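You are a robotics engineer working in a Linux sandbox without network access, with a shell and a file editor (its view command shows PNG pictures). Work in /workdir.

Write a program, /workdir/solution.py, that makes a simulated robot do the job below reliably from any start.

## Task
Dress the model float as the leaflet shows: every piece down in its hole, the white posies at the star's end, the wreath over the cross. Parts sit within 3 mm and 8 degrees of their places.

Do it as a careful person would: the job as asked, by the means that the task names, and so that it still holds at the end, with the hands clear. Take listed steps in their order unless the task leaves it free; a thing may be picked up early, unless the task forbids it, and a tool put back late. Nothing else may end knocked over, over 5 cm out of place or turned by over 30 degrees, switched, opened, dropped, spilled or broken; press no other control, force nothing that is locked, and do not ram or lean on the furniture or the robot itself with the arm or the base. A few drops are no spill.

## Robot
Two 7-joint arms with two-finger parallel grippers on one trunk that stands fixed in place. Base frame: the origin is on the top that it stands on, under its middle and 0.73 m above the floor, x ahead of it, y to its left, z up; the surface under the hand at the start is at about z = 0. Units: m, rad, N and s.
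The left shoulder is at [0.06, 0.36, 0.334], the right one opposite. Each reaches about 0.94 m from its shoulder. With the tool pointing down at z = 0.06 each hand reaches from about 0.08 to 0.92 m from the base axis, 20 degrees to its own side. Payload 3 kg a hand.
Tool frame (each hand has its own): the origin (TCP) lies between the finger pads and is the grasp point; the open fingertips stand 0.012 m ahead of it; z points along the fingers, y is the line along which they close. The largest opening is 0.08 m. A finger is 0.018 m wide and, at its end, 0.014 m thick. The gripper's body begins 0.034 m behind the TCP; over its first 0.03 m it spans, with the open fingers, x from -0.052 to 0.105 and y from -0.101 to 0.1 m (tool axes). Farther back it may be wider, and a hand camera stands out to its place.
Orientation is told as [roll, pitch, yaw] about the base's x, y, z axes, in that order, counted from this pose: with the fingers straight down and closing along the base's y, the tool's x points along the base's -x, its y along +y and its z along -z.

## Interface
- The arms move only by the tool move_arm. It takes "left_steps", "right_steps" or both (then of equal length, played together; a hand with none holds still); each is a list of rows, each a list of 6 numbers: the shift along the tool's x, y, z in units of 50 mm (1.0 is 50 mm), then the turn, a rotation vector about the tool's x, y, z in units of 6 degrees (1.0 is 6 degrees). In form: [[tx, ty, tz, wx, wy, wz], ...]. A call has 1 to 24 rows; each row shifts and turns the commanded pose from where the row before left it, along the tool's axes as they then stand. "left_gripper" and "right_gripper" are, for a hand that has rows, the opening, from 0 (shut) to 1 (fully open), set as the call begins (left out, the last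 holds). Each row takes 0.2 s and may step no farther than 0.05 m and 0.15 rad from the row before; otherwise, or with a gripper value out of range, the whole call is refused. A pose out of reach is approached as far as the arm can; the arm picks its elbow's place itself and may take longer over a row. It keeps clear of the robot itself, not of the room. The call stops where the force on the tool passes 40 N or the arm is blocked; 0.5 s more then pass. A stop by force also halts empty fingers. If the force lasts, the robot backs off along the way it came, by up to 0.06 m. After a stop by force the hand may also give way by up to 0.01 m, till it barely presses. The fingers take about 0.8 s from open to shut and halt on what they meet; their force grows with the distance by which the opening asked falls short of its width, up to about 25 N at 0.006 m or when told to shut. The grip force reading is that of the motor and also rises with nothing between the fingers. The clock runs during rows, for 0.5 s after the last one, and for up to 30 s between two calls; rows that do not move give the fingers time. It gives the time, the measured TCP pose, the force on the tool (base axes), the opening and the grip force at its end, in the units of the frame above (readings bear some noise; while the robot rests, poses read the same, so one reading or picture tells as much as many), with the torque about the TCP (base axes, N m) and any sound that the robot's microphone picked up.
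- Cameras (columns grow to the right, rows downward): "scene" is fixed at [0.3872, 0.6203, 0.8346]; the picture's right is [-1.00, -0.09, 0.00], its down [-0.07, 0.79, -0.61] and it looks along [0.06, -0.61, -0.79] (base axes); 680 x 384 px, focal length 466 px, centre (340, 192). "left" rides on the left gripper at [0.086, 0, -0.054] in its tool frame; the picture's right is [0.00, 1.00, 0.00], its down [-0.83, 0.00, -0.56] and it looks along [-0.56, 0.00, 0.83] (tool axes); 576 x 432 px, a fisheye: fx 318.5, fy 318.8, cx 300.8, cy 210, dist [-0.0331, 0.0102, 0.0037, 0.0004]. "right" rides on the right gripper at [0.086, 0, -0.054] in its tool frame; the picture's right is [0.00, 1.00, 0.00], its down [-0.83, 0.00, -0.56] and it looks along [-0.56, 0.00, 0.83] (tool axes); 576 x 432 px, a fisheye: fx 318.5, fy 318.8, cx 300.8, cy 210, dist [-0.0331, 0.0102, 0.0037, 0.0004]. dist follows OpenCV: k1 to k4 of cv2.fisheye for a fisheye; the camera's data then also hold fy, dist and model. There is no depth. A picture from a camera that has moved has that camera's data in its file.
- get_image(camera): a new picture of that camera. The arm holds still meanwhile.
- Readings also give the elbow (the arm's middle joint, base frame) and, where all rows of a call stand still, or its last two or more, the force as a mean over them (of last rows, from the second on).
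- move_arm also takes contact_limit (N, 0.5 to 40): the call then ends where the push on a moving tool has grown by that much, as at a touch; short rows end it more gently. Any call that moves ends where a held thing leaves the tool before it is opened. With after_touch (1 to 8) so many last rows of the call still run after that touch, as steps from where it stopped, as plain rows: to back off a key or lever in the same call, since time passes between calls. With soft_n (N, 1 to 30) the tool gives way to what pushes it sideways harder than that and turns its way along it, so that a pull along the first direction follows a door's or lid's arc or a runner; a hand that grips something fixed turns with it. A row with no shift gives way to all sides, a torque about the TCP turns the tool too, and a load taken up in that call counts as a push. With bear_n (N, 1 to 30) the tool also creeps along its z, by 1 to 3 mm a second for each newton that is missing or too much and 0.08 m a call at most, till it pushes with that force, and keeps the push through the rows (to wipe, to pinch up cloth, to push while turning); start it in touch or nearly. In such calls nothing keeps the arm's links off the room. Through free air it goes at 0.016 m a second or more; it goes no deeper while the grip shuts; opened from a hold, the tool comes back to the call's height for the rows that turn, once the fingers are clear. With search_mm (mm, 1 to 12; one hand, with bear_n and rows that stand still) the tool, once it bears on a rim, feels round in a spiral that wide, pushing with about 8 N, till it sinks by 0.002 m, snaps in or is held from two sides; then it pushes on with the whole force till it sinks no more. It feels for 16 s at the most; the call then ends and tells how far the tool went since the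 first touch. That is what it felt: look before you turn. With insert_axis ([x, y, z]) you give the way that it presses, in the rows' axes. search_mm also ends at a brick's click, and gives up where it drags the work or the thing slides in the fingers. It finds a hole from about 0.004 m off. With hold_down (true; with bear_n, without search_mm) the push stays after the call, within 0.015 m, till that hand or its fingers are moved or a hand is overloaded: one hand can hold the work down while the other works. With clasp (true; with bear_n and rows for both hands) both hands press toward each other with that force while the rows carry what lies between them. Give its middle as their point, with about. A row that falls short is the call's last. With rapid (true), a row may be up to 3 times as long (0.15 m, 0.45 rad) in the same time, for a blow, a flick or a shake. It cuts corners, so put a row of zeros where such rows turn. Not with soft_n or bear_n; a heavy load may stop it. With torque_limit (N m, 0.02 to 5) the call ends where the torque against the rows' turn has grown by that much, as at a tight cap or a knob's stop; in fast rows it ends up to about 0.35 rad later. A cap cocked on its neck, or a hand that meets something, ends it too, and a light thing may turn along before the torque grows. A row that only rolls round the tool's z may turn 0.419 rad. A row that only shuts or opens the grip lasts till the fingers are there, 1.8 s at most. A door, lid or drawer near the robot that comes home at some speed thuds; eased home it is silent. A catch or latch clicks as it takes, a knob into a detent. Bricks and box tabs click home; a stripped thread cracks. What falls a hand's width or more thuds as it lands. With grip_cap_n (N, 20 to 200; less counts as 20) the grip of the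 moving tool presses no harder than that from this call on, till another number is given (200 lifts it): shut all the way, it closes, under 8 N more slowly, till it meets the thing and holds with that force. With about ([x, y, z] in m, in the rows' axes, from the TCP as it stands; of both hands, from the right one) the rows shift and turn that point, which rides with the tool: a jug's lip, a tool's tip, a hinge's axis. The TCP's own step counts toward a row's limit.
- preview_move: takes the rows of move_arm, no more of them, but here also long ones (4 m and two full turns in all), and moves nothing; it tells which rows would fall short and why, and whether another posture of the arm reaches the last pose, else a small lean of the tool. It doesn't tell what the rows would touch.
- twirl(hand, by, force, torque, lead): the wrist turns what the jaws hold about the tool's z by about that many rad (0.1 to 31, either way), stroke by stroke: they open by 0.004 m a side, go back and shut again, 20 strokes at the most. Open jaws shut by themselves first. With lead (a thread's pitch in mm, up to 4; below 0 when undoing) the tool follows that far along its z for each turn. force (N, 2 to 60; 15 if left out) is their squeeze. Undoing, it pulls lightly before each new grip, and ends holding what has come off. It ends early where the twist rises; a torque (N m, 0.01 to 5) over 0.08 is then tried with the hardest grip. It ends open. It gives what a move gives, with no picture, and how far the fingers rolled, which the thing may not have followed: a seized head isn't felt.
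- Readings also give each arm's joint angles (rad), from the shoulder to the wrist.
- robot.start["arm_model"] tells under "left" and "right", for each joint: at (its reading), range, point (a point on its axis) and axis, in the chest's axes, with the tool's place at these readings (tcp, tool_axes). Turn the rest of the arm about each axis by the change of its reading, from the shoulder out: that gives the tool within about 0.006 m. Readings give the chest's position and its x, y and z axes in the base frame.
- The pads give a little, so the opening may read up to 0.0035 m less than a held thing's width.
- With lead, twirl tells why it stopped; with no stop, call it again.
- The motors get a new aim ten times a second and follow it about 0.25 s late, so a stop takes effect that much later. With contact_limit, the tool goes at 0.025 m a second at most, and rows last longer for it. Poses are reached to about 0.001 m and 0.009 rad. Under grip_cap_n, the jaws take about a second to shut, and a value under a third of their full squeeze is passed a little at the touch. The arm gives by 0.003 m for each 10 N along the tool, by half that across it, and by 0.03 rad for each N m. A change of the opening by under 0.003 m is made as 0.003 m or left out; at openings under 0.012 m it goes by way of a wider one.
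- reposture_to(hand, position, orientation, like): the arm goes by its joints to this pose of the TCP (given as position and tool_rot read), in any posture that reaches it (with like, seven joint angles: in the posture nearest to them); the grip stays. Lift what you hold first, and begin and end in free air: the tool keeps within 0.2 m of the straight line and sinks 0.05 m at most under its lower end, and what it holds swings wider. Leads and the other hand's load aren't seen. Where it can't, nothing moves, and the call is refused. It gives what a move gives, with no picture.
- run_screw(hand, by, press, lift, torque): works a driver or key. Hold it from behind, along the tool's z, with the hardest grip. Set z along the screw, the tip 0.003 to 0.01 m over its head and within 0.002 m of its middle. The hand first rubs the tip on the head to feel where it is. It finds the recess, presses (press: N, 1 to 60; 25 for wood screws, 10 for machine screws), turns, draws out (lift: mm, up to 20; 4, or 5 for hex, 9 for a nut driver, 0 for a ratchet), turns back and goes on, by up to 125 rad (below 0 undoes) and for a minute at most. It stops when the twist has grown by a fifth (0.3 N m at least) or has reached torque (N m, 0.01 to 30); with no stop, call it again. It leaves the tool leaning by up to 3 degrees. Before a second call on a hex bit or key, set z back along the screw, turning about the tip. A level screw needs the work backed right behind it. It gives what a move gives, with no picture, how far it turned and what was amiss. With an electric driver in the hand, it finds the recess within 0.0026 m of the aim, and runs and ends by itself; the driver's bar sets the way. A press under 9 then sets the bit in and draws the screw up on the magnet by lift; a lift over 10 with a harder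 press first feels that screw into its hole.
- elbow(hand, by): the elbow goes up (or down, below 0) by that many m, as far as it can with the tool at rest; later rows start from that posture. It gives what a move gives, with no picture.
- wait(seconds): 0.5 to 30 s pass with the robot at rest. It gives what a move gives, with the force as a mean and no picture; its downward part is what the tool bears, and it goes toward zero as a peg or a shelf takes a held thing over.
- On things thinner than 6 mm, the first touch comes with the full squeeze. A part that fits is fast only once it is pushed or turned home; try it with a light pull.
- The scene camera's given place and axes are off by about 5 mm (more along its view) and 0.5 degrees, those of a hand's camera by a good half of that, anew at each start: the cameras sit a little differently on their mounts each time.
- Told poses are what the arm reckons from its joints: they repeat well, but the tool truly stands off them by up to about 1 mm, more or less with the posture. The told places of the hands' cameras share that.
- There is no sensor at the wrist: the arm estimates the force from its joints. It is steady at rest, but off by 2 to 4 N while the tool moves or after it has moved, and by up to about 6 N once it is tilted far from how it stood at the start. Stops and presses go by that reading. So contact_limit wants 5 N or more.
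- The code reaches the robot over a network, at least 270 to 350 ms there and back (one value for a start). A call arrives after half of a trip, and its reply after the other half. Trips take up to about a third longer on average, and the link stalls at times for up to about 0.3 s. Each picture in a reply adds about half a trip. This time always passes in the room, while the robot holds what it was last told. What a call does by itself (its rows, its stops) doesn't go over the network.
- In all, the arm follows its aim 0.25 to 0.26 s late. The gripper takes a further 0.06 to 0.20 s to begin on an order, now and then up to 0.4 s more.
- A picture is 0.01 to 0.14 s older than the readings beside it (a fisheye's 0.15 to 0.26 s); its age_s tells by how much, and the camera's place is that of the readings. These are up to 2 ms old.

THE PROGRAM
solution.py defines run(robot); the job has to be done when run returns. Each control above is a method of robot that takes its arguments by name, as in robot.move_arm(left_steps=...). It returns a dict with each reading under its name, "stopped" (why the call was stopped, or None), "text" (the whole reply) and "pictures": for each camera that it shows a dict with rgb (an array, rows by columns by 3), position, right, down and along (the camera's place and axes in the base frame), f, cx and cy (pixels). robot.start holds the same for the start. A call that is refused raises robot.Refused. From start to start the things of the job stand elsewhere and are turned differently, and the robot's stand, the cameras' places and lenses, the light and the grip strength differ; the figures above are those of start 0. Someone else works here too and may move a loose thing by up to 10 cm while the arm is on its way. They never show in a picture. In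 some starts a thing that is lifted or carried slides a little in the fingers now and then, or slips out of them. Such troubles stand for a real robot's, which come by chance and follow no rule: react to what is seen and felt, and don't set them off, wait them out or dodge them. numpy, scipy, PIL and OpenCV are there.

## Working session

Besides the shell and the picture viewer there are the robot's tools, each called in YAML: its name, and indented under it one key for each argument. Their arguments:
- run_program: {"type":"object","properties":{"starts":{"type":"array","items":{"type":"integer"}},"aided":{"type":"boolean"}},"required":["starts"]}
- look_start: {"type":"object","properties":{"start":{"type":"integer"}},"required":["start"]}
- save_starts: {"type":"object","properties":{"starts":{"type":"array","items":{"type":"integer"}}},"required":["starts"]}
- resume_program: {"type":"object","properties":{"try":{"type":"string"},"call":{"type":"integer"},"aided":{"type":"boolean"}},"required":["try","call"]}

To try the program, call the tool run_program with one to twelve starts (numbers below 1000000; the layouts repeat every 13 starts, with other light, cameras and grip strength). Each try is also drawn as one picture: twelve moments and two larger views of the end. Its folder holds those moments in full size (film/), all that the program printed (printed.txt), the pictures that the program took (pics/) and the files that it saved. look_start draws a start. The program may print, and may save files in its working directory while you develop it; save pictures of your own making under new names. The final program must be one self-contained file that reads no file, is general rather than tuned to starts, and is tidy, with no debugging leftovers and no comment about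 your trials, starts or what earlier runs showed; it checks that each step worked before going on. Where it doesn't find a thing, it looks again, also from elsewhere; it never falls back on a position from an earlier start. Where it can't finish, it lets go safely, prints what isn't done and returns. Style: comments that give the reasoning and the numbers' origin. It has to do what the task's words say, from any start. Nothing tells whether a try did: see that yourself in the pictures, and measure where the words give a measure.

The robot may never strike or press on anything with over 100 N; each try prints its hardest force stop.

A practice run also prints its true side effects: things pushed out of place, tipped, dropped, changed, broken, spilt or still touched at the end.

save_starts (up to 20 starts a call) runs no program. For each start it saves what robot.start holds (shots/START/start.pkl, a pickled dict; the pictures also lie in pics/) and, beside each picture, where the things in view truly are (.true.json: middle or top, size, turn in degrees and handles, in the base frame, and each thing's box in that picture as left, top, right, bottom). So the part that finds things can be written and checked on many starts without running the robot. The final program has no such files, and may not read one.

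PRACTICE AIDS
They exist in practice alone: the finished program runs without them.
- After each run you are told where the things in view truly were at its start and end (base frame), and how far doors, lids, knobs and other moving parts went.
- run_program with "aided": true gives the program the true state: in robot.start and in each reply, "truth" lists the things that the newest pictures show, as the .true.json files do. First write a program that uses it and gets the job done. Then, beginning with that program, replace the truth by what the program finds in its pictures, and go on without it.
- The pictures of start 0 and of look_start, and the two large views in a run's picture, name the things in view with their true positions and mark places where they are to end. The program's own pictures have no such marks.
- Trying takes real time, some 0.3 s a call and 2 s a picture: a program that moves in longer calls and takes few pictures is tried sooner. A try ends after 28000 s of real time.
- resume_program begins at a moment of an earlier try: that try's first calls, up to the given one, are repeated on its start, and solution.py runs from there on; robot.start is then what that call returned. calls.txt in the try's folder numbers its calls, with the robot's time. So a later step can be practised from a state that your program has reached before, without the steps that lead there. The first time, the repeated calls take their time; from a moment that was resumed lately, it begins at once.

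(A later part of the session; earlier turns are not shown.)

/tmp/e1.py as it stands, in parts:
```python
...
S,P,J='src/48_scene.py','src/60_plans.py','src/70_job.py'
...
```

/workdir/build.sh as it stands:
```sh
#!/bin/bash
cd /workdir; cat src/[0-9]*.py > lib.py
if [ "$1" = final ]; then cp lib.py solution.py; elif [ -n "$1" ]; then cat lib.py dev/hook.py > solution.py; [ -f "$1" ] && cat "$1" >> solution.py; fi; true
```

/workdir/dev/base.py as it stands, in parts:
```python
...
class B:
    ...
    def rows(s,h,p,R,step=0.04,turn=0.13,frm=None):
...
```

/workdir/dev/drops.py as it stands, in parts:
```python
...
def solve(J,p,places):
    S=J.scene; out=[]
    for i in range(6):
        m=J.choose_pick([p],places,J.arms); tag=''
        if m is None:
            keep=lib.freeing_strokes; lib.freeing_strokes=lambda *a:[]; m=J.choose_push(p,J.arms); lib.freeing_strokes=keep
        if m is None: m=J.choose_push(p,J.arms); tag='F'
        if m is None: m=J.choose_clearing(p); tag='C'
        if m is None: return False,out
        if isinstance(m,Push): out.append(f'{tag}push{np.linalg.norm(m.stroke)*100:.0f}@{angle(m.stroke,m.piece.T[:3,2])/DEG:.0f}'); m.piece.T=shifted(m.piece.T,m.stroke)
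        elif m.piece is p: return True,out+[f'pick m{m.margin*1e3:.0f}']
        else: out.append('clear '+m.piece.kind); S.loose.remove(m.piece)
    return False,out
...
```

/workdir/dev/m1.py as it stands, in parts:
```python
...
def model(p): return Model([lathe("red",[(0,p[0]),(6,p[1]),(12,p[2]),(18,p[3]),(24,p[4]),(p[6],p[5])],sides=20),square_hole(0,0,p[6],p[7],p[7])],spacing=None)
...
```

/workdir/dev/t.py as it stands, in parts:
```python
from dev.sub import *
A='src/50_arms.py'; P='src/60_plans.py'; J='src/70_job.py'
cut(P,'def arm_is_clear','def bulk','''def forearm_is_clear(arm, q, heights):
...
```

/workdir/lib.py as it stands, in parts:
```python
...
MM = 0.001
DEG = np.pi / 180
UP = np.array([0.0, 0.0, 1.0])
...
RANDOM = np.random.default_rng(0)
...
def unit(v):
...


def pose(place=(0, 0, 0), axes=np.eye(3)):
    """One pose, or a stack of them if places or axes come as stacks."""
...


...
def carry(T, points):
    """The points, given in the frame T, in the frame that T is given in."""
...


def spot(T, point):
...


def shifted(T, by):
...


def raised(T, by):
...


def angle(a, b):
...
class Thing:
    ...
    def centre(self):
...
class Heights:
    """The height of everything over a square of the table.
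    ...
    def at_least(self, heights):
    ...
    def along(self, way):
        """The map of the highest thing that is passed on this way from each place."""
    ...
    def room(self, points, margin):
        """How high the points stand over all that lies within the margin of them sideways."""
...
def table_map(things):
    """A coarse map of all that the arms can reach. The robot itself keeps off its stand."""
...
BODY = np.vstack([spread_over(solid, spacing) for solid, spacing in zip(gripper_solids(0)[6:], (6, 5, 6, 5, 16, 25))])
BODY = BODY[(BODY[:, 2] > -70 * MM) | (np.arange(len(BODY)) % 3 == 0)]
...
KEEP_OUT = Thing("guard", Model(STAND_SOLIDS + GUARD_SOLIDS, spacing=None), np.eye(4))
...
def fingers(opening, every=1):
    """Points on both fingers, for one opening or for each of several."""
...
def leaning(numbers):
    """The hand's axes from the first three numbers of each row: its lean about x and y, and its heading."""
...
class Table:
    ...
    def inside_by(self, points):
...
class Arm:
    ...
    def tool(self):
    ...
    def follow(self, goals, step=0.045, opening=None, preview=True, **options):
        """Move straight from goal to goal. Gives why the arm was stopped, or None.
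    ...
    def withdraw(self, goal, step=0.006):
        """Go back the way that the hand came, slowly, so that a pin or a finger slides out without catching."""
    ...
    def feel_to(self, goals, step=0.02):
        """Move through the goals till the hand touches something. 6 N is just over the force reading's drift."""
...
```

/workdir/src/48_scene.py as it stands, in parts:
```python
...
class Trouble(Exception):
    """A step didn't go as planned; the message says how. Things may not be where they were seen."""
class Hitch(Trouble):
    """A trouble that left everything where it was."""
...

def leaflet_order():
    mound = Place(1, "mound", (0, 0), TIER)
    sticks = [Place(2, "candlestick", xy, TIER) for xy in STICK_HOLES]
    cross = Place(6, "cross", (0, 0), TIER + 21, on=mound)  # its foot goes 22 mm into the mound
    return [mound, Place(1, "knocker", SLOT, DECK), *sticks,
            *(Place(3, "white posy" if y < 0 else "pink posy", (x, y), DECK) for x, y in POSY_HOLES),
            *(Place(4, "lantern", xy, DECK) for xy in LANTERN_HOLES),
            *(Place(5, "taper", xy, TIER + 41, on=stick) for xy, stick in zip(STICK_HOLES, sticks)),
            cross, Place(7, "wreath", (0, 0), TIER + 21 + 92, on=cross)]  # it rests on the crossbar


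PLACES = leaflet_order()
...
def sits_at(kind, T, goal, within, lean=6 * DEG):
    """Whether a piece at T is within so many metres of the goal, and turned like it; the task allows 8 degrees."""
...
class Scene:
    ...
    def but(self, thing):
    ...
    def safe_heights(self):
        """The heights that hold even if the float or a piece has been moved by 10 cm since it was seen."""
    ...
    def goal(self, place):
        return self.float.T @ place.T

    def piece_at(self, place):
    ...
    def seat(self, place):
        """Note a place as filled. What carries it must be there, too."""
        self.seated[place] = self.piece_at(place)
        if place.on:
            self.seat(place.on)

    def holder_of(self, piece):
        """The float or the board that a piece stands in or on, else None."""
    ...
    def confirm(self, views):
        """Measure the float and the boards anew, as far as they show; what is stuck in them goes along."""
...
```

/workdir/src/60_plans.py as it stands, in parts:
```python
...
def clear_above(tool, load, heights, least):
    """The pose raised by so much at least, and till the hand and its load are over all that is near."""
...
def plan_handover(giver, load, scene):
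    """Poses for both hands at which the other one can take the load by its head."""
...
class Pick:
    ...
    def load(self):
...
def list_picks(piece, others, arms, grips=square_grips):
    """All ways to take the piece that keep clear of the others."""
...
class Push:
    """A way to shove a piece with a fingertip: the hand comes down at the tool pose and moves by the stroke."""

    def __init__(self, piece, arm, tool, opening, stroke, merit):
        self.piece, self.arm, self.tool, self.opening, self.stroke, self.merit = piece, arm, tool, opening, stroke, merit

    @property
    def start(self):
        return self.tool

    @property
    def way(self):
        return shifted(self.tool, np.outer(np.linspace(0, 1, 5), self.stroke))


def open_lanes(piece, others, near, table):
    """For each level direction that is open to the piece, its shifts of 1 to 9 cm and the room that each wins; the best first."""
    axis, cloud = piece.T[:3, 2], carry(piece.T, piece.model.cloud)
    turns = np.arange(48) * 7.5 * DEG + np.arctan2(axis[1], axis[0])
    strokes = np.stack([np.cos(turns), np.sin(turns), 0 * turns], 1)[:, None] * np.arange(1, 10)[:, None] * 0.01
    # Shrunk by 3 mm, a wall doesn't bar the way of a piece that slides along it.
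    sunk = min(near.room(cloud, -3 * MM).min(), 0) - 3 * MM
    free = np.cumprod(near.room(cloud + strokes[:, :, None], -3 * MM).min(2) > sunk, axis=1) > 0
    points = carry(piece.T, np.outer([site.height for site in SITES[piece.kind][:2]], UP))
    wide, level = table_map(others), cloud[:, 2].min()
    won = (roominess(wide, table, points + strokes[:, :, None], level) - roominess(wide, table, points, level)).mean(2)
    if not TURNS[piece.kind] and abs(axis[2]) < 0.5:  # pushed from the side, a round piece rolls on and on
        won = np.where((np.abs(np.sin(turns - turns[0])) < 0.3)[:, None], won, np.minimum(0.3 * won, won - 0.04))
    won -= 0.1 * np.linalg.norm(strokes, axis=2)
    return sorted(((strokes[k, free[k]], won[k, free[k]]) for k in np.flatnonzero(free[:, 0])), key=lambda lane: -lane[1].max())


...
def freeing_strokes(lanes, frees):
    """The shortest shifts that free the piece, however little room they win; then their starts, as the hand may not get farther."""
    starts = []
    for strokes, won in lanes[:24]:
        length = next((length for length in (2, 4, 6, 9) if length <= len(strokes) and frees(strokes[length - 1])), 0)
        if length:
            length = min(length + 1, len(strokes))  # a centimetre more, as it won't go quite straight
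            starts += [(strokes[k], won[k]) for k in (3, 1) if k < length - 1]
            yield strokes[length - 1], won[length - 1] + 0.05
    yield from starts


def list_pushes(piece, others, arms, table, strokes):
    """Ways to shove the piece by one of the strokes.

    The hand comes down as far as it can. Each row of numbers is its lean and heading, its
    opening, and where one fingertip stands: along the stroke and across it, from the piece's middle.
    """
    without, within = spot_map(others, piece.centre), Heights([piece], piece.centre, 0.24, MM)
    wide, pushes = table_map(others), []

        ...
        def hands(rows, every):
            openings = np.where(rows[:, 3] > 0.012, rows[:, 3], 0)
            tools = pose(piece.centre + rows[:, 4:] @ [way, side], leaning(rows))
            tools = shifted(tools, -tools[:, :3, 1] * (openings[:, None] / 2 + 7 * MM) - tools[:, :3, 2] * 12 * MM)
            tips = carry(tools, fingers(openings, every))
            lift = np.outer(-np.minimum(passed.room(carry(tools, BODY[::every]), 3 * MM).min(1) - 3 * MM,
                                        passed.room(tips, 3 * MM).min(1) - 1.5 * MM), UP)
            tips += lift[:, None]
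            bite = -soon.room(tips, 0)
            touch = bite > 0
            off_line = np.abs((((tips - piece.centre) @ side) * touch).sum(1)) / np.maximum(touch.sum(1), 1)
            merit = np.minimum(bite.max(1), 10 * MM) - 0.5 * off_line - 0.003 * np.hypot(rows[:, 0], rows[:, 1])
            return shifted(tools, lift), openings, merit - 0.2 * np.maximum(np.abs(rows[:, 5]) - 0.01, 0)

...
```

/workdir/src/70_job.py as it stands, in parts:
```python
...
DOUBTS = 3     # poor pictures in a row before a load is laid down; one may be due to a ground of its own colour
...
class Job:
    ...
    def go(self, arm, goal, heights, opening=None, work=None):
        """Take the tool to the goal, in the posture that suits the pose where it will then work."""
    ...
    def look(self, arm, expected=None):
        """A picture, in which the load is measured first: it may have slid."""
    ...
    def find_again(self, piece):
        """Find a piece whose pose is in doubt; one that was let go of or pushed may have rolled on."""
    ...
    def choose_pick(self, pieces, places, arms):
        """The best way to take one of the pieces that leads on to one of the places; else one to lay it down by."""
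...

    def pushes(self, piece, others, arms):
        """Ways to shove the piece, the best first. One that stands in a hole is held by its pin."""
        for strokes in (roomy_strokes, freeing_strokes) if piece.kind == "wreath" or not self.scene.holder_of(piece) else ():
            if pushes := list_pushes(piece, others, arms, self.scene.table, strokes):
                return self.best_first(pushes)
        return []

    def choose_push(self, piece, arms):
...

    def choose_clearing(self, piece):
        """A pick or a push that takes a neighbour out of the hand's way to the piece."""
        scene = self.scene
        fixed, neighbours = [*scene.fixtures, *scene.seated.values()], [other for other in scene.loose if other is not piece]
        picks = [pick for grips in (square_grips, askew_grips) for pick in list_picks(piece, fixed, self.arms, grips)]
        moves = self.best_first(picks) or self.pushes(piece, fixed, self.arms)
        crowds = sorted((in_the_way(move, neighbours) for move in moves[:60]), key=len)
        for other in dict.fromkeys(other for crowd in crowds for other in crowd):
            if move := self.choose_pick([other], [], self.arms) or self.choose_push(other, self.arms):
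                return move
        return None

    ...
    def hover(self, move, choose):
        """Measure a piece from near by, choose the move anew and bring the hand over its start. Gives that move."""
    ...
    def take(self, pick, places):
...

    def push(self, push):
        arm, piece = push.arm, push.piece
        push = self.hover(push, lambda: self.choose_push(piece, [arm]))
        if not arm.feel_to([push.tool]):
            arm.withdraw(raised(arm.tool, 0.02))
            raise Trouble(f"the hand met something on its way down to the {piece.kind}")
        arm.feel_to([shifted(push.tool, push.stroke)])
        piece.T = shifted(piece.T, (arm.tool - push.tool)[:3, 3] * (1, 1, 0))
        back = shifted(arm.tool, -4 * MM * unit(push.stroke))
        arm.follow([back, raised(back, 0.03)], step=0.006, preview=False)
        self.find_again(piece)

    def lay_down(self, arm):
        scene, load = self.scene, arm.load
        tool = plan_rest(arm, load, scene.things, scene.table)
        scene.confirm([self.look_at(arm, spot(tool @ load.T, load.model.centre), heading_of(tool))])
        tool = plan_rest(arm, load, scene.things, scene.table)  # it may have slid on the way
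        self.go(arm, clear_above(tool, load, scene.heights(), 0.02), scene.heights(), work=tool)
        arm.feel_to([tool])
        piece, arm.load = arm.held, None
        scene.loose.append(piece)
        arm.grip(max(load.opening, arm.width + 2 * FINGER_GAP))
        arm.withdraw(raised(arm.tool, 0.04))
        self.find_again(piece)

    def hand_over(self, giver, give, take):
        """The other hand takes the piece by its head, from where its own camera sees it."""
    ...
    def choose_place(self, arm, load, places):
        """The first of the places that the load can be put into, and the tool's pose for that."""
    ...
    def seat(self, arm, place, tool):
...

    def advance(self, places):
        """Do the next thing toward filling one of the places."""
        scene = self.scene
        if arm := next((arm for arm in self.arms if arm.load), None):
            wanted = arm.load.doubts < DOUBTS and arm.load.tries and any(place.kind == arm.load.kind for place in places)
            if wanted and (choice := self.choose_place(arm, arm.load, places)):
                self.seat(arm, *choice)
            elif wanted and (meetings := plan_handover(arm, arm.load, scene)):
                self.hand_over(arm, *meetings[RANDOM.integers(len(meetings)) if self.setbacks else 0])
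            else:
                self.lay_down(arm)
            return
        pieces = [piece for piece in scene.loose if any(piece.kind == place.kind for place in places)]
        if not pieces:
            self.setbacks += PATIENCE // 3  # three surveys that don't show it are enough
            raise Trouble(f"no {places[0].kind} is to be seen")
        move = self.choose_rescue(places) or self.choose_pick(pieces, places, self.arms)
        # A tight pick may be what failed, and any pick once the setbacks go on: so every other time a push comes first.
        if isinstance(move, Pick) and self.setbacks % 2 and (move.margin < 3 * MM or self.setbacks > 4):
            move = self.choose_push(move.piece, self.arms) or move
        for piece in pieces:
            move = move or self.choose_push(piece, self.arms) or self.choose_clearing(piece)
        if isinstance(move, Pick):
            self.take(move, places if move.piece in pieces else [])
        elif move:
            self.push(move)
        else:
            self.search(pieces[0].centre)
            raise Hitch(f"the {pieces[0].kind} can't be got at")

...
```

```bash
cd /workdir && export OMP_NUM_THREADS=1 OPENBLAS_NUM_THREADS=1; cp -r src bak/src_prerake2; python - <<'E'
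from dev.sub import *
P='src/60_plans.py'; J='src/70_job.py'; S='src/48_scene.py'
sub(P,'''    """A way to shove a piece with a fingertip: the hand comes down at the tool pose and moves by the stroke."""''','''    """A way to shove a piece with a fingertip or a rake: the hand comes down at the tool pose and moves by the stroke."""''')
sub(P,'''def open_lanes(piece, others, near, table):
    """For each level direction that is open to the piece, its shifts of 1 to 9 cm and the room that each wins; the best first."""''','''def open_lanes(piece, others, near, table, step):
    """For each level direction that is open to the piece, its shifts by 1 to 9 steps and the room that each wins; the best first."""''')
sub(P,"np.arange(1, 10)[:, None] * 0.01","np.arange(1, 10)[:, None] * step")
sub(P,"# a centimetre more, as it won't go quite straight","# a step more, as it won't go quite straight")
cut(P,'def list_pushes(','''            tips += lift[:, None]''','''def pusher(rake, openings, every):
    """In the tool frame: the middle of the end that pushes, the points that may touch the piece, and the rest of the hand."""
    if rake:
        foot = UP * rake.model.corners[:, 2].min()
        return spot(rake.T, foot), carry(rake.T, rake.model.cloud[::every]), np.vstack([BODY, fingers(rake.opening, 3)])[::every]
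    return np.outer(openings / 2 + 7 * MM, (0, 1, 0)) + 12 * MM * UP, fingers(openings, every), BODY[::every]


def list_pushes(piece, others, arms, table, strokes, rake=None):
    """Ways to shove the piece by one of the strokes, with a fingertip or with the foot of a load that serves as a rake.

    The hand comes down as far as it can. Each row of numbers is its lean and heading, its
    opening, and where the pushing end stands: along the stroke and across it, from the piece's middle.
    """
    step = 0.025 if rake else 0.01  # a rake may have to pass half of the float's length
    without, guard, within = (Heights(things, piece.centre, 0.15 + 9 * step, MM) for things in (others, [KEEP_OUT], [piece]))
    wide, pushes = table_map(others), []

    def frees(stroke):
        moved = Thing(piece.kind, piece.model, shifted(piece.T, stroke))
        return (table.inside_by(moved.centre[None])[0] > 0.05
                and any(pick.margin >= 3 * MM for pick in list_picks(moved, others, [arms[0], arms[0].other])))

    for stroke, won in strokes(open_lanes(piece, others, without, table, step), frees):
        way, side = unit(stroke), np.cross(UP, unit(stroke))
        passed, soon = without.along(stroke).at_least(within.map), within.along(way * 9 * MM)
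        barred = guard.along(stroke).at_least(passed.map)  # the robot's guard heeds the hand, but not what it holds

        def hands(rows, every):
            openings = np.where(rows[:, 3] > 0.012, rows[:, 3], 0)
            end, tips, rest = pusher(rake, openings, every)
            tools = pose(piece.centre + rows[:, 4:] @ [way, side], leaning(rows)) @ pose(-end)
            tips = carry(tools, tips)
            lift = np.outer(-np.minimum(barred.room(carry(tools, rest), 3 * MM).min(1) - 3 * MM,
                                        (passed if rake else barred).room(tips, 3 * MM).min(1) - 1.5 * MM), UP)
''')
sub(S,'''def leaflet_order():''','''class Hole:
    """Where a piece stood in a board, in the base frame: it goes back there once it has served as a tool."""

    def __init__(self, piece):
        self.kind, self.T, self.on = piece.kind, piece.T, None


def leaflet_order():''')
sub(S,"        return self.float.T @ place.T\n","        return place.T if isinstance(place, Hole) else self.float.T @ place.T\n")
sub(S,'''        self.seated[place] = self.piece_at(place)
''','''        if isinstance(place, Hole):
            self.loose.append(self.piece_at(place))
        else:
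            self.seated[place] = self.piece_at(place)
''')
sub(J,'''    def pushes(self, piece, others, arms):''','''    def pushes(self, piece, others, arms, rake=None):''')
sub(J,"self.scene.table, strokes):","self.scene.table, strokes, rake):")
sub(J,'''    def choose_clearing(self, piece):''','''    def choose_rake(self, piece):
        """A pick of the cross, if its foot can sweep the piece out of a corner that no finger gets into."""
        scene = self.scene
        for cross, arm in itertools.product(scene.loose, self.arms):
            if cross.kind == "cross" and scene.holder_of(cross) and (pick := self.choose_pick([cross], PLACES, [arm])):
                if self.pushes(piece, [other for other in scene.but(piece) if other is not cross], [arm], pick.load):
                    return pick
        return None

    def choose_clearing(self, piece):''')
cut(J,'''    def push(self, push):''','''    def lay_down(''','''    def shove(self, push):
        """From over its start, come down beside the piece, make the stroke and lift off."""
        arm, piece = push.arm, push.piece
        if not arm.feel_to([push.tool]):
            arm.withdraw(raised(arm.tool, 0.02))
            raise Trouble(f"the hand met something on its way down to the {piece.kind}")
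        arm.feel_to([shifted(push.tool, push.stroke)])
        piece.T = shifted(piece.T, (arm.tool - push.tool)[:3, 3] * (1, 1, 0))
        back = shifted(arm.tool, -4 * MM * unit(push.stroke))
        arm.follow([back, raised(back, 0.03)], step=0.006, preview=False)

    def push(self, push):
        self.shove(self.hover(push, lambda: self.choose_push(push.piece, [push.arm])))
        self.find_again(push.piece)

    def rake(self, pick, piece):
        """Take the cross, sweep the piece along with its foot, and stand the cross back in its hole."""
        arm, scene = pick.arm, self.scene
        self.take(pick, PLACES)
        try:
            if not (pushes := self.pushes(piece, scene.but(piece), [arm], arm.load)):
                raise Hitch(f"the cross doesn't reach the {piece.kind}")
            push, planned = pushes[0], arm.load.T
            self.tried.append(push.tool)
            self.go(arm, clear_above(push.tool, arm.load, scene.safe_heights(), 0.03), scene.safe_heights(), work=push.tool)
            scene.confirm([self.look(arm)])
            if not sits_at("cross", arm.load.T, planned, 3 * MM):
                raise Hitch("the cross has slid in the fingers")
            self.shove(push)
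        finally:
            for _ in range(5):
                with contextlib.suppress(Hitch):
                    self.pass_on([Hole(pick.piece)])
        self.find_again(piece)

''')
cut(J,'''    def advance(self, places):''','''        pieces = [piece for piece in scene.loose if any(''','''    def pass_on(self, places):
        """Bring a load a step nearer to one of the places, or lay it down. Gives whether there was one."""
        if arm := next((arm for arm in self.arms if arm.load), None):
            wanted = arm.load.doubts < DOUBTS and arm.load.tries and any(place.kind == arm.load.kind for place in places)
            if wanted and (choice := self.choose_place(arm, arm.load, places)):
                self.seat(arm, *choice)
            elif wanted and (meetings := plan_handover(arm, arm.load, self.scene)):
                self.hand_over(arm, *meetings[RANDOM.integers(len(meetings)) if self.setbacks else 0])
            else:
                self.lay_down(arm)
        return arm is not None

    def advance(self, places):
        """Do the next thing toward filling one of the places."""
        scene = self.scene
        if self.pass_on(places):
            return
''')
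sub(J,'''            move = move or self.choose_push(piece, self.arms) or self.choose_clearing(piece)
''','''            move = move or self.choose_push(piece, self.arms)
            if not move and (pick := self.choose_rake(piece)):
                self.rake(pick, piece)
                return
            move = move or self.choose_clearing(piece)
''')
sub('dev/drops.py','''        if m is None: m=J.choose_clearing(p)''','''        if m is None and (k:=J.choose_rake(p)):
            m=next(iter(J.pushes(p,[o for o in S.but(p) if o is not k.piece],[k.arm],k.load)),None)
            if m is None: out.append('rake lost'); continue
            tag=f'R{k.arm.side[0]} lean{angle(m.tool[:3,2],-UP)/DEG:.0f} z{carry(m.tool@k.load.T,k.load.model.corners)[:,2].min()*1e3:.0f} '
        if m is None: m=J.choose_clearing(p)''')
E
./build.sh; timeout 570 python -m dev.drops s 3 12 18 21 23 34 36 37 40 41 46
```

```text
ok   3 t93 v46 knocker [536. -91.] ['Rl lean20 z2 push18@11', 'pick m9'] 18s
ok   12 t83 v202 taper [ 449. -138.] ['Rl lean27 z2 push22@165', 'pick m9'] 28s
ok   18 t96 v118 candlestick [326.  67.] ['Rl lean40 z3 push18@4', 'pick m9'] 41s
ok   21 t99 v59 knocker [527. -98.] ['clear taper', 'clear taper', 'pick m2'] 45s
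ok   23 t83 v168 lantern [268.  30.] ['Rl lean25 z2 push23@165', 'pick m9'] 32s
ok   34 t87 v215 taper [ 331. -141.] ['Rl lean1 z2 push15@8', 'Fpush2@68', 'Fpush5@53', 'pick m9'] 127s
ok   36 t88 v204 taper [539. -44.] ['Rl lean16 z1 push22@165', 'pick m9'] 31s
FAIL 37 101 v165 lantern [310.  62.] [] 36s
FAIL 40 t88 v213 taper [363. 122.] [] 39s
FAIL 41 t93 v182 lantern [327. 100.] ['Rl lean13 z1 push18@165'] 92s
ok   46 t83 v210 taper [ 467. -149.] ['pick m3'] 3s
```

```bash
cd /workdir && cat build.sh && ls -la . bak dev runs | head -150 && wc -l src/* solution.py
```

```text
#!/bin/bash
cd /workdir; cat src/[0-9]*.py > lib.py
if [ "$1" = final ]; then cp lib.py solution.py; elif [ -n "$1" ]; then cat lib.py dev/hook.py > solution.py; [ -f "$1" ] && cat "$1" >> solution.py; fi; true
.:
total 336
drwxr-xr-x   9 agent agent   4096 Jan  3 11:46 .
drwxr-xr-x  22 root  root    4096 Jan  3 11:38 ..
drwxr-xr-x  17 agent agent   4096 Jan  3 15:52 bak
-rwxr-xr-x   1 agent agent    211 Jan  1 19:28 build.sh
drwxr-xr-x   2 agent agent   4096 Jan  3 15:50 dev
-rw-r--r--   1 agent agent 145111 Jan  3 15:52 lib.py
-rw-r--r--   1 agent agent      0 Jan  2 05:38 log.txt
drwxr-xr-x   2 agent agent   4096 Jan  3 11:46 pics
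drwxr-xr-x 126 agent agent   4096 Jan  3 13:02 runs
drwxr-xr-x  23 agent agent   4096 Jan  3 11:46 shots
-rw-r--r--   1 agent agent    634 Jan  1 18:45 show_truth.py
-rw-r--r--   1 agent agent 140095 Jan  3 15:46 solution.py
drwxr-xr-x   2 agent agent   4096 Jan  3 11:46 src
drwxr-xr-x   3 agent agent   4096 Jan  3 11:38 start0

bak:
total 340
drwxr-xr-x 17 agent agent   4096 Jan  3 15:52 .
drwxr-xr-x  9 agent agent   4096 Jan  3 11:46 ..
-rw-r--r--  1 agent agent 138608 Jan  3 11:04 lib_run030.py
drwxr-xr-x  2 agent agent   4096 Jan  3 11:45 scenes
-rw-r--r--  1 agent agent 138608 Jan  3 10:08 solution_run030.py
drwxr-xr-x  2 agent agent   4096 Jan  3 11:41 src_ctx10
drwxr-xr-x  2 agent agent   4096 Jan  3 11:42 src_ctx11a
drwxr-xr-x  2 agent agent   4096 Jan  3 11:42 src_ctx12_0
drwxr-xr-x  2 agent agent   4096 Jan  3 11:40 src_ctx8
drwxr-xr-x  2 agent agent   4096 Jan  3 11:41 src_ctx9
drwxr-xr-x  2 agent agent   4096 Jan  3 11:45 src_pre_ctx15
drwxr-xr-x  2 agent agent   4096 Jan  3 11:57 src_prerake
drwxr-xr-x  2 agent agent   4096 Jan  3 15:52 src_prerake2
drwxr-xr-x  2 agent agent   4096 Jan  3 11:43 src_run019
drwxr-xr-x  2 agent agent   4096 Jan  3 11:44 src_run021
drwxr-xr-x  2 agent agent   4096 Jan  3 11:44 src_run022
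drwxr-xr-x  2 agent agent   4096 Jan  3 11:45 src_run025
drwxr-xr-x  2 agent agent   4096 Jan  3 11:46 src_run027
drwxr-xr-x  2 agent agent   4096 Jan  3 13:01 src_run036

dev:
total 2628
drwxr-xr-x 2 agent agent    4096 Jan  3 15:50 .
drwxr-xr-x 9 agent agent    4096 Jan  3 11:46 ..
-rw-r--r-- 1 agent agent    2100 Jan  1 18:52 ba.py
-rw-r--r-- 1 agent agent    2153 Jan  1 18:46 base.py
-rwxr-xr-x 1 agent agent     248 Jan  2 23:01 before.sh
-rw-r--r-- 1 agent agent     602 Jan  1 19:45 bleft.pkl
-rw-r--r-- 1 agent agent   76965 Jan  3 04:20 bound.pkl
-rw-r--r-- 1 agent agent     602 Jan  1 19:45 bright.pkl
-rw-r--r-- 1 agent agent    1835 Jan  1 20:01 c1.py
-rw-r--r-- 1 agent agent    1009 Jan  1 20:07 c2.py
-rw-r--r-- 1 agent agent     817 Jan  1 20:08 c3.py
-rw-r--r-- 1 agent agent    8635 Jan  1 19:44 cal.pkl
-rw-r--r-- 1 agent agent     357 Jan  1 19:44 cal.py
-rw-r--r-- 1 agent agent     176 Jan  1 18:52 cal9r.npy
-rw-r--r-- 1 agent agent     717 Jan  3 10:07 calls.py
-rw-r--r-- 1 agent agent     634 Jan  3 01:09 carry.py
-rw-r--r-- 1 agent agent     847 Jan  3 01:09 carry2.py
-rw-r--r-- 1 agent agent 1992316 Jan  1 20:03 colours.pkl
-rw-r--r-- 1 agent agent     954 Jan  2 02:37 d1.py
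-rw-r--r-- 1 agent agent     216 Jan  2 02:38 d2.py
-rw-r--r-- 1 agent agent    2975 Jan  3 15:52 drops.py
-rw-r--r-- 1 agent agent    2603 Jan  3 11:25 drops0.txt
-rw-r--r-- 1 agent agent     623 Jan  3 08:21 ends.py
-rw-r--r-- 1 agent agent    1115 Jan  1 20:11 f1.py
-rw-r--r-- 1 agent agent    1018 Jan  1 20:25 f2.py
-rw-r--r-- 1 agent agent    2524 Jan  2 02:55 f3.py
-rw-r--r-- 1 agent agent     434 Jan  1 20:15 f4.py
-rw-r--r-- 1 agent agent     401 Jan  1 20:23 f5.py
-rw-r--r-- 1 agent agent     390 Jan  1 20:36 f6.py
-rw-r--r-- 1 agent agent     848 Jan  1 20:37 f7.py
-rw-r--r-- 1 agent agent    1075 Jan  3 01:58 foot.py
-rw-r--r-- 1 agent agent    1482 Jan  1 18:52 geo.py
-rw-r--r-- 1 agent agent     450 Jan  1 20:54 h1.py
-rw-r--r-- 1 agent agent    1375 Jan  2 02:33 h2.py
-rw-r--r-- 1 agent agent     985 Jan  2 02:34 h3.py
-rw-r--r-- 1 agent agent     901 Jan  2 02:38 h4.py
-rw-r--r-- 1 agent agent    6871 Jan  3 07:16 hook.py
-rw-r--r-- 1 agent agent    1872 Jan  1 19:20 kin0.py
-rwxr-xr-x 1 agent agent     159 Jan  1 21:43 lg.sh
-rw-r--r-- 1 agent agent    1729 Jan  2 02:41 m1.py
-rw-r--r-- 1 agent agent     619 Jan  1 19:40 m9.pkl
-rw-r--r-- 1 agent agent    1377 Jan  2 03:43 map.py
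-rw-r--r-- 1 agent agent     416 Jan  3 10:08 mkfresh.py
-rw-r--r-- 1 agent agent    1723 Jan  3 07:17 mkres.py
-rw-r--r-- 1 agent agent    4158 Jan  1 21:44 mo.py
-rw-r--r-- 1 agent agent     714 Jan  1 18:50 mont.py
-rw-r--r-- 1 agent agent     916 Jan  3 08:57 near.py
-rw-r--r-- 1 agent agent     170 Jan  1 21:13 ov.py
-rw-r--r-- 1 agent agent    1903 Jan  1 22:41 p1.py
-rw-r--r-- 1 agent agent     441 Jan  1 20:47 p2.py
-rw-r--r-- 1 agent agent    1463 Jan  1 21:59 p3.py
-rw-r--r-- 1 agent agent    1342 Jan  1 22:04 p4.py
-rw-r--r-- 1 agent agent    2129 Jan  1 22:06 p5.py
-rw-r--r-- 1 agent agent     395 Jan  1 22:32 p6.py
-rw-r--r-- 1 agent agent    1306 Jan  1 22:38 p7.py
-rw-r--r-- 1 agent agent     845 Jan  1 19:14 prof.py
-rw-r--r-- 1 agent agent    4248 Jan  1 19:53 r1.py
-rw-r--r-- 1 agent agent     197 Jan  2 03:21 r2.py
-rw-r--r-- 1 agent agent    1367 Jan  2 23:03 resurvey.py
-rw-r--r-- 1 agent agent    1123 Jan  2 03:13 s1.py
-rw-r--r-- 1 agent agent    4823 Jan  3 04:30 scene0.pkl
-rw-r--r-- 1 agent agent    4823 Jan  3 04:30 scene1.pkl
-rw-r--r-- 1 agent agent    4799 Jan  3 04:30 scene10.pkl
-rw-r--r-- 1 agent agent    4799 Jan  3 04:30 scene11.pkl
-rw-r--r-- 1 agent agent    4847 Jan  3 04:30 scene12.pkl
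-rw-r--r-- 1 agent agent    4847 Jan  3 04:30 scene2.pkl
-rw-r--r-- 1 agent agent    4775 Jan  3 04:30 scene22.pkl
-rw-r--r-- 1 agent agent    4775 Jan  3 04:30 scene3.pkl
-rw-r--r-- 1 agent agent    4727 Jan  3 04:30 scene4.pkl
-rw-r--r-- 1 agent agent    4847 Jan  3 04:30 scene5.pkl
-rw-r--r-- 1 agent agent    4658 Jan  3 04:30 scene6.pkl
-rw-r--r-- 1 agent agent    4799 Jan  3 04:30 scene7.pkl
-rw-r--r-- 1 agent agent    4823 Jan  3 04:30 scene8.pkl
-rwxr-xr-x 1 agent agent     253 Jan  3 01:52 show.sh
-rw-r--r-- 1 agent agent    4165 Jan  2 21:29 sim.py
-rw-r--r-- 1 agent agent    1025 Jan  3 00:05 slides.py
-rw-r--r-- 1 agent agent    1597 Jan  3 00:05 slides2.py
-rw-r--r-- 1 agent agent     888 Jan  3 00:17 slides3.py
-rw-r--r-- 1 agent agent    1102 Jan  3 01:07 slips.py
-rw-r--r-- 1 agent agent     527 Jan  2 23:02 stats.py
-rw-r--r-- 1 agent agent     295 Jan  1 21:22 sub.py
-rw-r--r-- 1 agent agent    2090 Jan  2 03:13 t.py
-rw-r--r-- 1 agent agent     354 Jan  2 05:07 t1.py
-rw-r--r-- 1 agent agent    1247 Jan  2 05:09 t2.py
-rw-r--r-- 1 agent agent     293 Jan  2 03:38 t20.py
-rw-r--r-- 1 agent agent     452 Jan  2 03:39 t21.py
-rw-r--r-- 1 agent agent    2192 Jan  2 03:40 t22.py
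-rw-r--r-- 1 agent agent    1150 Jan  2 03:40 t23.py
-rw-r--r-- 1 agent agent    1854 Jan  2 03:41 t24.py
-rw-r--r-- 1 agent agent     822 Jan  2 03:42 t25.py
-rw-r--r-- 1 agent agent     997 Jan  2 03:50 t26.py
-rw-r--r-- 1 agent agent    1279 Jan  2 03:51 t27.py
-rw-r--r-- 1 agent agent    1367 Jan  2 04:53 t28.py
-rw-r--r-- 1 agent agent    1065 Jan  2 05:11 t3.py
-rw-r--r-- 1 agent agent     599 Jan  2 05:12 t4.py
-rw-r--r-- 1 agent agent     856 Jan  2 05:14 t5.py
-rw-r--r-- 1 agent agent     685 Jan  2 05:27 t6.py
-rw-r--r-- 1 agent agent     790 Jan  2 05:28 t7.py
-rw-r--r-- 1 agent agent    1318 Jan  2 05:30 t8.py
-rw-r--r-- 1 agent agent     796 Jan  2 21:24 t9.py
-rw-r--r-- 1 agent agent    1729 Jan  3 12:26 tail.py
-rw-r--r-- 1 agent agent    6541 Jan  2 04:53 util.py
-rw-r--r-- 1 agent agent    1273 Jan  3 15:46 w1.py
-rw-r--r-- 1 agent agent    1143 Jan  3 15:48 w2.py
-rw-r--r-- 1 agent agent    1184 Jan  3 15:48 w3.py
-rw-r--r-- 1 agent agent    1479 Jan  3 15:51 w4.py
-rw-r--r-- 1 agent agent     616 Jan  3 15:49 w5.py
-rw-r--r-- 1 agent agent     909 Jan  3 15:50 w6.py
    95 src/10_geometry.py
   224 src/20_models.py
   238 src/30_seeing.py
   133 src/45_clearance.py
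   205 src/47_finding.py
   288 src/48_scene.py
   239 src/50_arms.py
   559 src/60_plans.py
   608 src/70_job.py
  2502 solution.py
  5091 total
```

```bash
cd /workdir && cat dev/hook.py
```

```text
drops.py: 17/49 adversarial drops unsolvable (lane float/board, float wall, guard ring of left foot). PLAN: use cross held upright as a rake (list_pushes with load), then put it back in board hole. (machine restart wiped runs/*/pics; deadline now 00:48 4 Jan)
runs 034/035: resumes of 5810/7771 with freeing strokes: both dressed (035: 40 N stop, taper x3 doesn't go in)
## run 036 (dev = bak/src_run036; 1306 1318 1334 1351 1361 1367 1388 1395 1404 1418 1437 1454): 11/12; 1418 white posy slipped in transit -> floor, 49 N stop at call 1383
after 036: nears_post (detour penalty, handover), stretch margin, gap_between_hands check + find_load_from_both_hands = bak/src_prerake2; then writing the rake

# ---- dev hook
import pickle as _pk, time as _tm, sys as _sys, builtins as _bi, functools as _ft
np.set_printoptions(precision=2,suppress=True,linewidth=220)
_log=open('log.txt','w',buffering=1)
def log(*a): _bi.print(*a,file=_log)
def print(*a):
    _bi.print(f'[{_N[0]}]',*[str(x)[:130] for x in a]); log('PRINT',*a); _SB[0]+=str(a[0]).startswith('Setback')
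    if _SB[0]>=CAP[0] and str(a[0]).startswith('Setback'): raise Abort
_order=Arm.order; _look=Arm.look; _N=[0,0]; _J=[None]; _TR=[None]
def _o(self,control,**k):
    if self.readings['t']>CAP[1]: raise Abort
    _N[0]+=1
    try: st=_order(self,control,**k)
    except Hitch as e: log(f'    [{_N[0]}] REFUSED',self.side,control,self.joints.round(1),np.round(k.get('like',0),1),str(e)[-90:]); raise
    r=self.readings
    if 'like' in k and np.abs(self.joints-k['like']).max()>.1: log('    OTHER POSTURE',self.joints.round(2),np.round(k['like'],2))
    if st and self.load and 'left the tool' in st: _N[0]+=1
    rows=k.get(self.side+'_steps',[]); opt={a.replace(self.side+'_','')[:4]:(round(b,2) if isinstance(b,float) else b) for a,b in k.items() if not a.endswith('_steps') and a not in('like','position','orientation','hand','insert_axis')}
    log(f"    [{_N[0]}] t{r['t']:.0f} {self.side[0]} {control[:4]} n{len(rows)}",*[f'{a}={b}' for a,b in opt.items()],(self.tool[:3,3]*1e3).round(1),'q',self.joints.round(1),'F',self.reading('force').round(0),'w%.1f'%(self.width*1e3),(st or '')[:110].replace('the force on the tool changed by as much as was asked','TOUCH').split(';')[0], r['text'][r['text'].find('search'):][:200] if 'search_mm' in k else '', 'SOUND '+str(r.get('sound')) if r.get('sound') else '')
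    return st
def _l(self,*a,**k):
    _N[0]+=1; _N[1]+=1; r=self.robot.get_image
    class P:
        def get_image(s,**kw):
            x=r(**kw); _N[1]>1 or log(list(x),x['stopped']); p=dict(x['pictures'][self.side]); p['reading']={a:b for a,b in {**self.readings,**x}.items() if a not in('pictures','truth','arm_model','text')}; p['truth']=_TR[0]=x.get('truth'); p['mount']=self.mount.copy(); p['white']=self.white.copy(); p['side']=self.side
            p['load']=None if self.load is None else (self.load.kind,self.load.T,self.load.gripped)
            S=_J[0].scene; p['things']=[(t.kind,t.T,t.slack is FLAT) for t in S.things] if S else []
            q=dict(p); q['rgb']=cv2.imencode('.png',np.asarray(p['rgb']))[1]; _pk.dump(q,open('v%03d.pkl'%_N[1],'wb')); return x
    keep=self.robot; self.robot=P()
    try: v=_look(self,*a,**k)
    finally: self.robot=keep
    v.name='v%03d'%_N[1]; log(f'    [{_N[0]}] look',self.side,v.name); return v
_tt=Arm.go_by
def _t(self,corners,*a):
    r=_tt(self,corners,*a)
    if not r: log('    REPLAN',self.side,self.joints.round(2),[c.round(2) for c in corners])
    return r
Arm.go_by=_t
_fs=Arm.falls_short
def _s(self,rows):
    _N[0]+=1; r=self.robot.preview_move(**{self.side+'_steps':rows})
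    if 'every row is in reach' not in r['text']: log(f'    [{_N[0]}] PREVIEW',r['text'][:330])
    return 'short by' in r['text']
Arm.falls_short=_s
_te=Arm.try_each
def _e(self,goals): log('    WRIGGLE',self.side,((goals[0]-self.tool)[:3,3]*1e3).round()); return _te(self,goals)
Arm.try_each=_e
_fp=find_path
def find_path(arm,q,heights):
    try: return _fp(arm,q,heights)
    except Hitch: log('    NOPATH',arm.side,arm.joints.round(1),q.round(1)); raise
class Abort(BaseException): pass
CAP=[26,4500]; _SB=[0]
Arm.order=_o; Arm.look=_l
_NAME={id(m):k for k,m in [*MODELS.items(),('float',FLOAT),('board',BOARD),('leaflet',LEAFLET)]}
_fit=Fit.__init__
def _f(self,model,T,views,*a,**k):
    _fit(self,model,T,views,*a,**k)
    f=_sys._getframe(1); who=f.f_code.co_name
    if who=='fit': who=f.f_back.f_code.co_name
    if who in('rate','<genexpr>') or self.count==0: return
    c=spot(self.T,model.centre); d=(c-spot(T,model.centre))*1e3; tr=''
    for t in _TR[0] or []:
        if _NAME[id(model)].split()[-1] in t['name'] and np.linalg.norm(c-t['centre'])<.02: tr='true-err %s'%((c-t['centre'])*1e3).round(1)
    log(f'      fit {who} {_NAME[id(model)]} n{self.count} s{self.support:.2f} w{self.weakest:.2f} d{d.round(1)} r{(turn_of(self.T[:3,:3]@T[:3,:3].T)/DEG).round(1)}',tr)
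Fit.__init__=_f
def _d(x):
    if isinstance(x,Pick): return f"<{x.piece.kind} {(x.piece.centre*1e3).round()} {x.arm.side} {x.site.role}{x.site.height*1e3:.0f} m{x.margin*1e3:.1f} tilt{angle(x.tool[:3,2],-UP)/DEG:.0f} op{x.opening*1e3:.0f} sk{angle(squareness(x.site,x.piece.T[:3,:3],x.tool[:3,:3]),x.tool[:3,1])/DEG:.0f} ptilt{angle(x.piece.T[:3,2],UP)/DEG:.0f}>"
    if isinstance(x,Push): return f"<PUSH {x.piece.kind} {(x.piece.centre*1e3).round()} {x.arm.side} by {(x.stroke*1e3).round()} z{x.tool[2,3]*1e3:.0f} op{x.opening*1e3:.0f} merit{x.merit:.1f}>"
    if isinstance(x,Arm): return x.side
    if isinstance(x,Place): return f'{x.kind}@{(x.T[:2,3]*1e3).round()}'
    if isinstance(x,np.ndarray) and x.shape==(3,): return str((x*1e3).round())
    if isinstance(x,Thing): return f'{x.kind}{(x.centre*1e3).round()}'
    return ''
def _wrap(name):
    fn=getattr(Job,name,None)
    if fn is None: return
    def w(self,*a,**k):
        _J[0]=self; t=_tm.process_time()
        if name not in('choose_pick','choose_push','choose_rescue','find_load','run'): log('>',name,*map(_d,a))
        r=fn(self,*a,**k)
        if name=='run': import resource; print('END cpu %.0f rss %d MB t %.0f'%(_tm.process_time(),resource.getrusage(0).ru_maxrss/1024,self.arms[0].readings['t']))
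        if name=='search': S=self.scene; log('  searched: missing',{k:S.missing(k) for k in MODELS if S.missing(k)},[_d(p)+('' if p.slack is FLAT else 'FREE')+' %.2f'%p.support for p in S.loose if np.linalg.norm(p.centre-a[0])<.1])
        if name in('choose_pick','choose_push'): log('  chose',_d(r),'%.1fs'%(_tm.process_time()-t))
        if name=='choose_rescue' and r: log('  RESCUE',_d(r))
        if name=='find_load': L=a[0].load; log('      load',L.kind,(L.T[:3,3]*1e3).round(1),L.T[:3,2].round(3),'doubts',L.doubts)
        if name=='tune': log('  mount',(a[0].mount[:3,3]*1e3).round(1),(turn_of(a[0].mount[:3,:3])/DEG).round(2))
        if name=='survey':
            S=self.scene; log('  scene float',(S.float.T[:2,3]*1e3).round(),round(np.arctan2(S.float.T[1,0],S.float.T[0,0])/DEG,1),'boards',len(S.boards),'seated',len(S.seated),'missing',{k:S.missing(k) for k in MODELS if S.missing(k)},'odd',[_d(p)+('' if p.slack is FLAT else 'FREE') for p in S.loose if p.T[2,2]<.99],'cpu %.0f'%(_tm.process_time()-t))
        return r
    setattr(Job,name,w)
for _n in 'run survey tune choose_pick take hand_over seat find_load lay_down push search choose_push choose_clearing choose_rescue let_go inspect'.split(): _wrap(_n)
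_run=run
def run(robot):
    try: _run(robot)
    except Abort: _bi.print('ABORTED at',_N[0],'t',_J[0].arms[0].readings['t'],'seated',len(_J[0].scene.seated))
```

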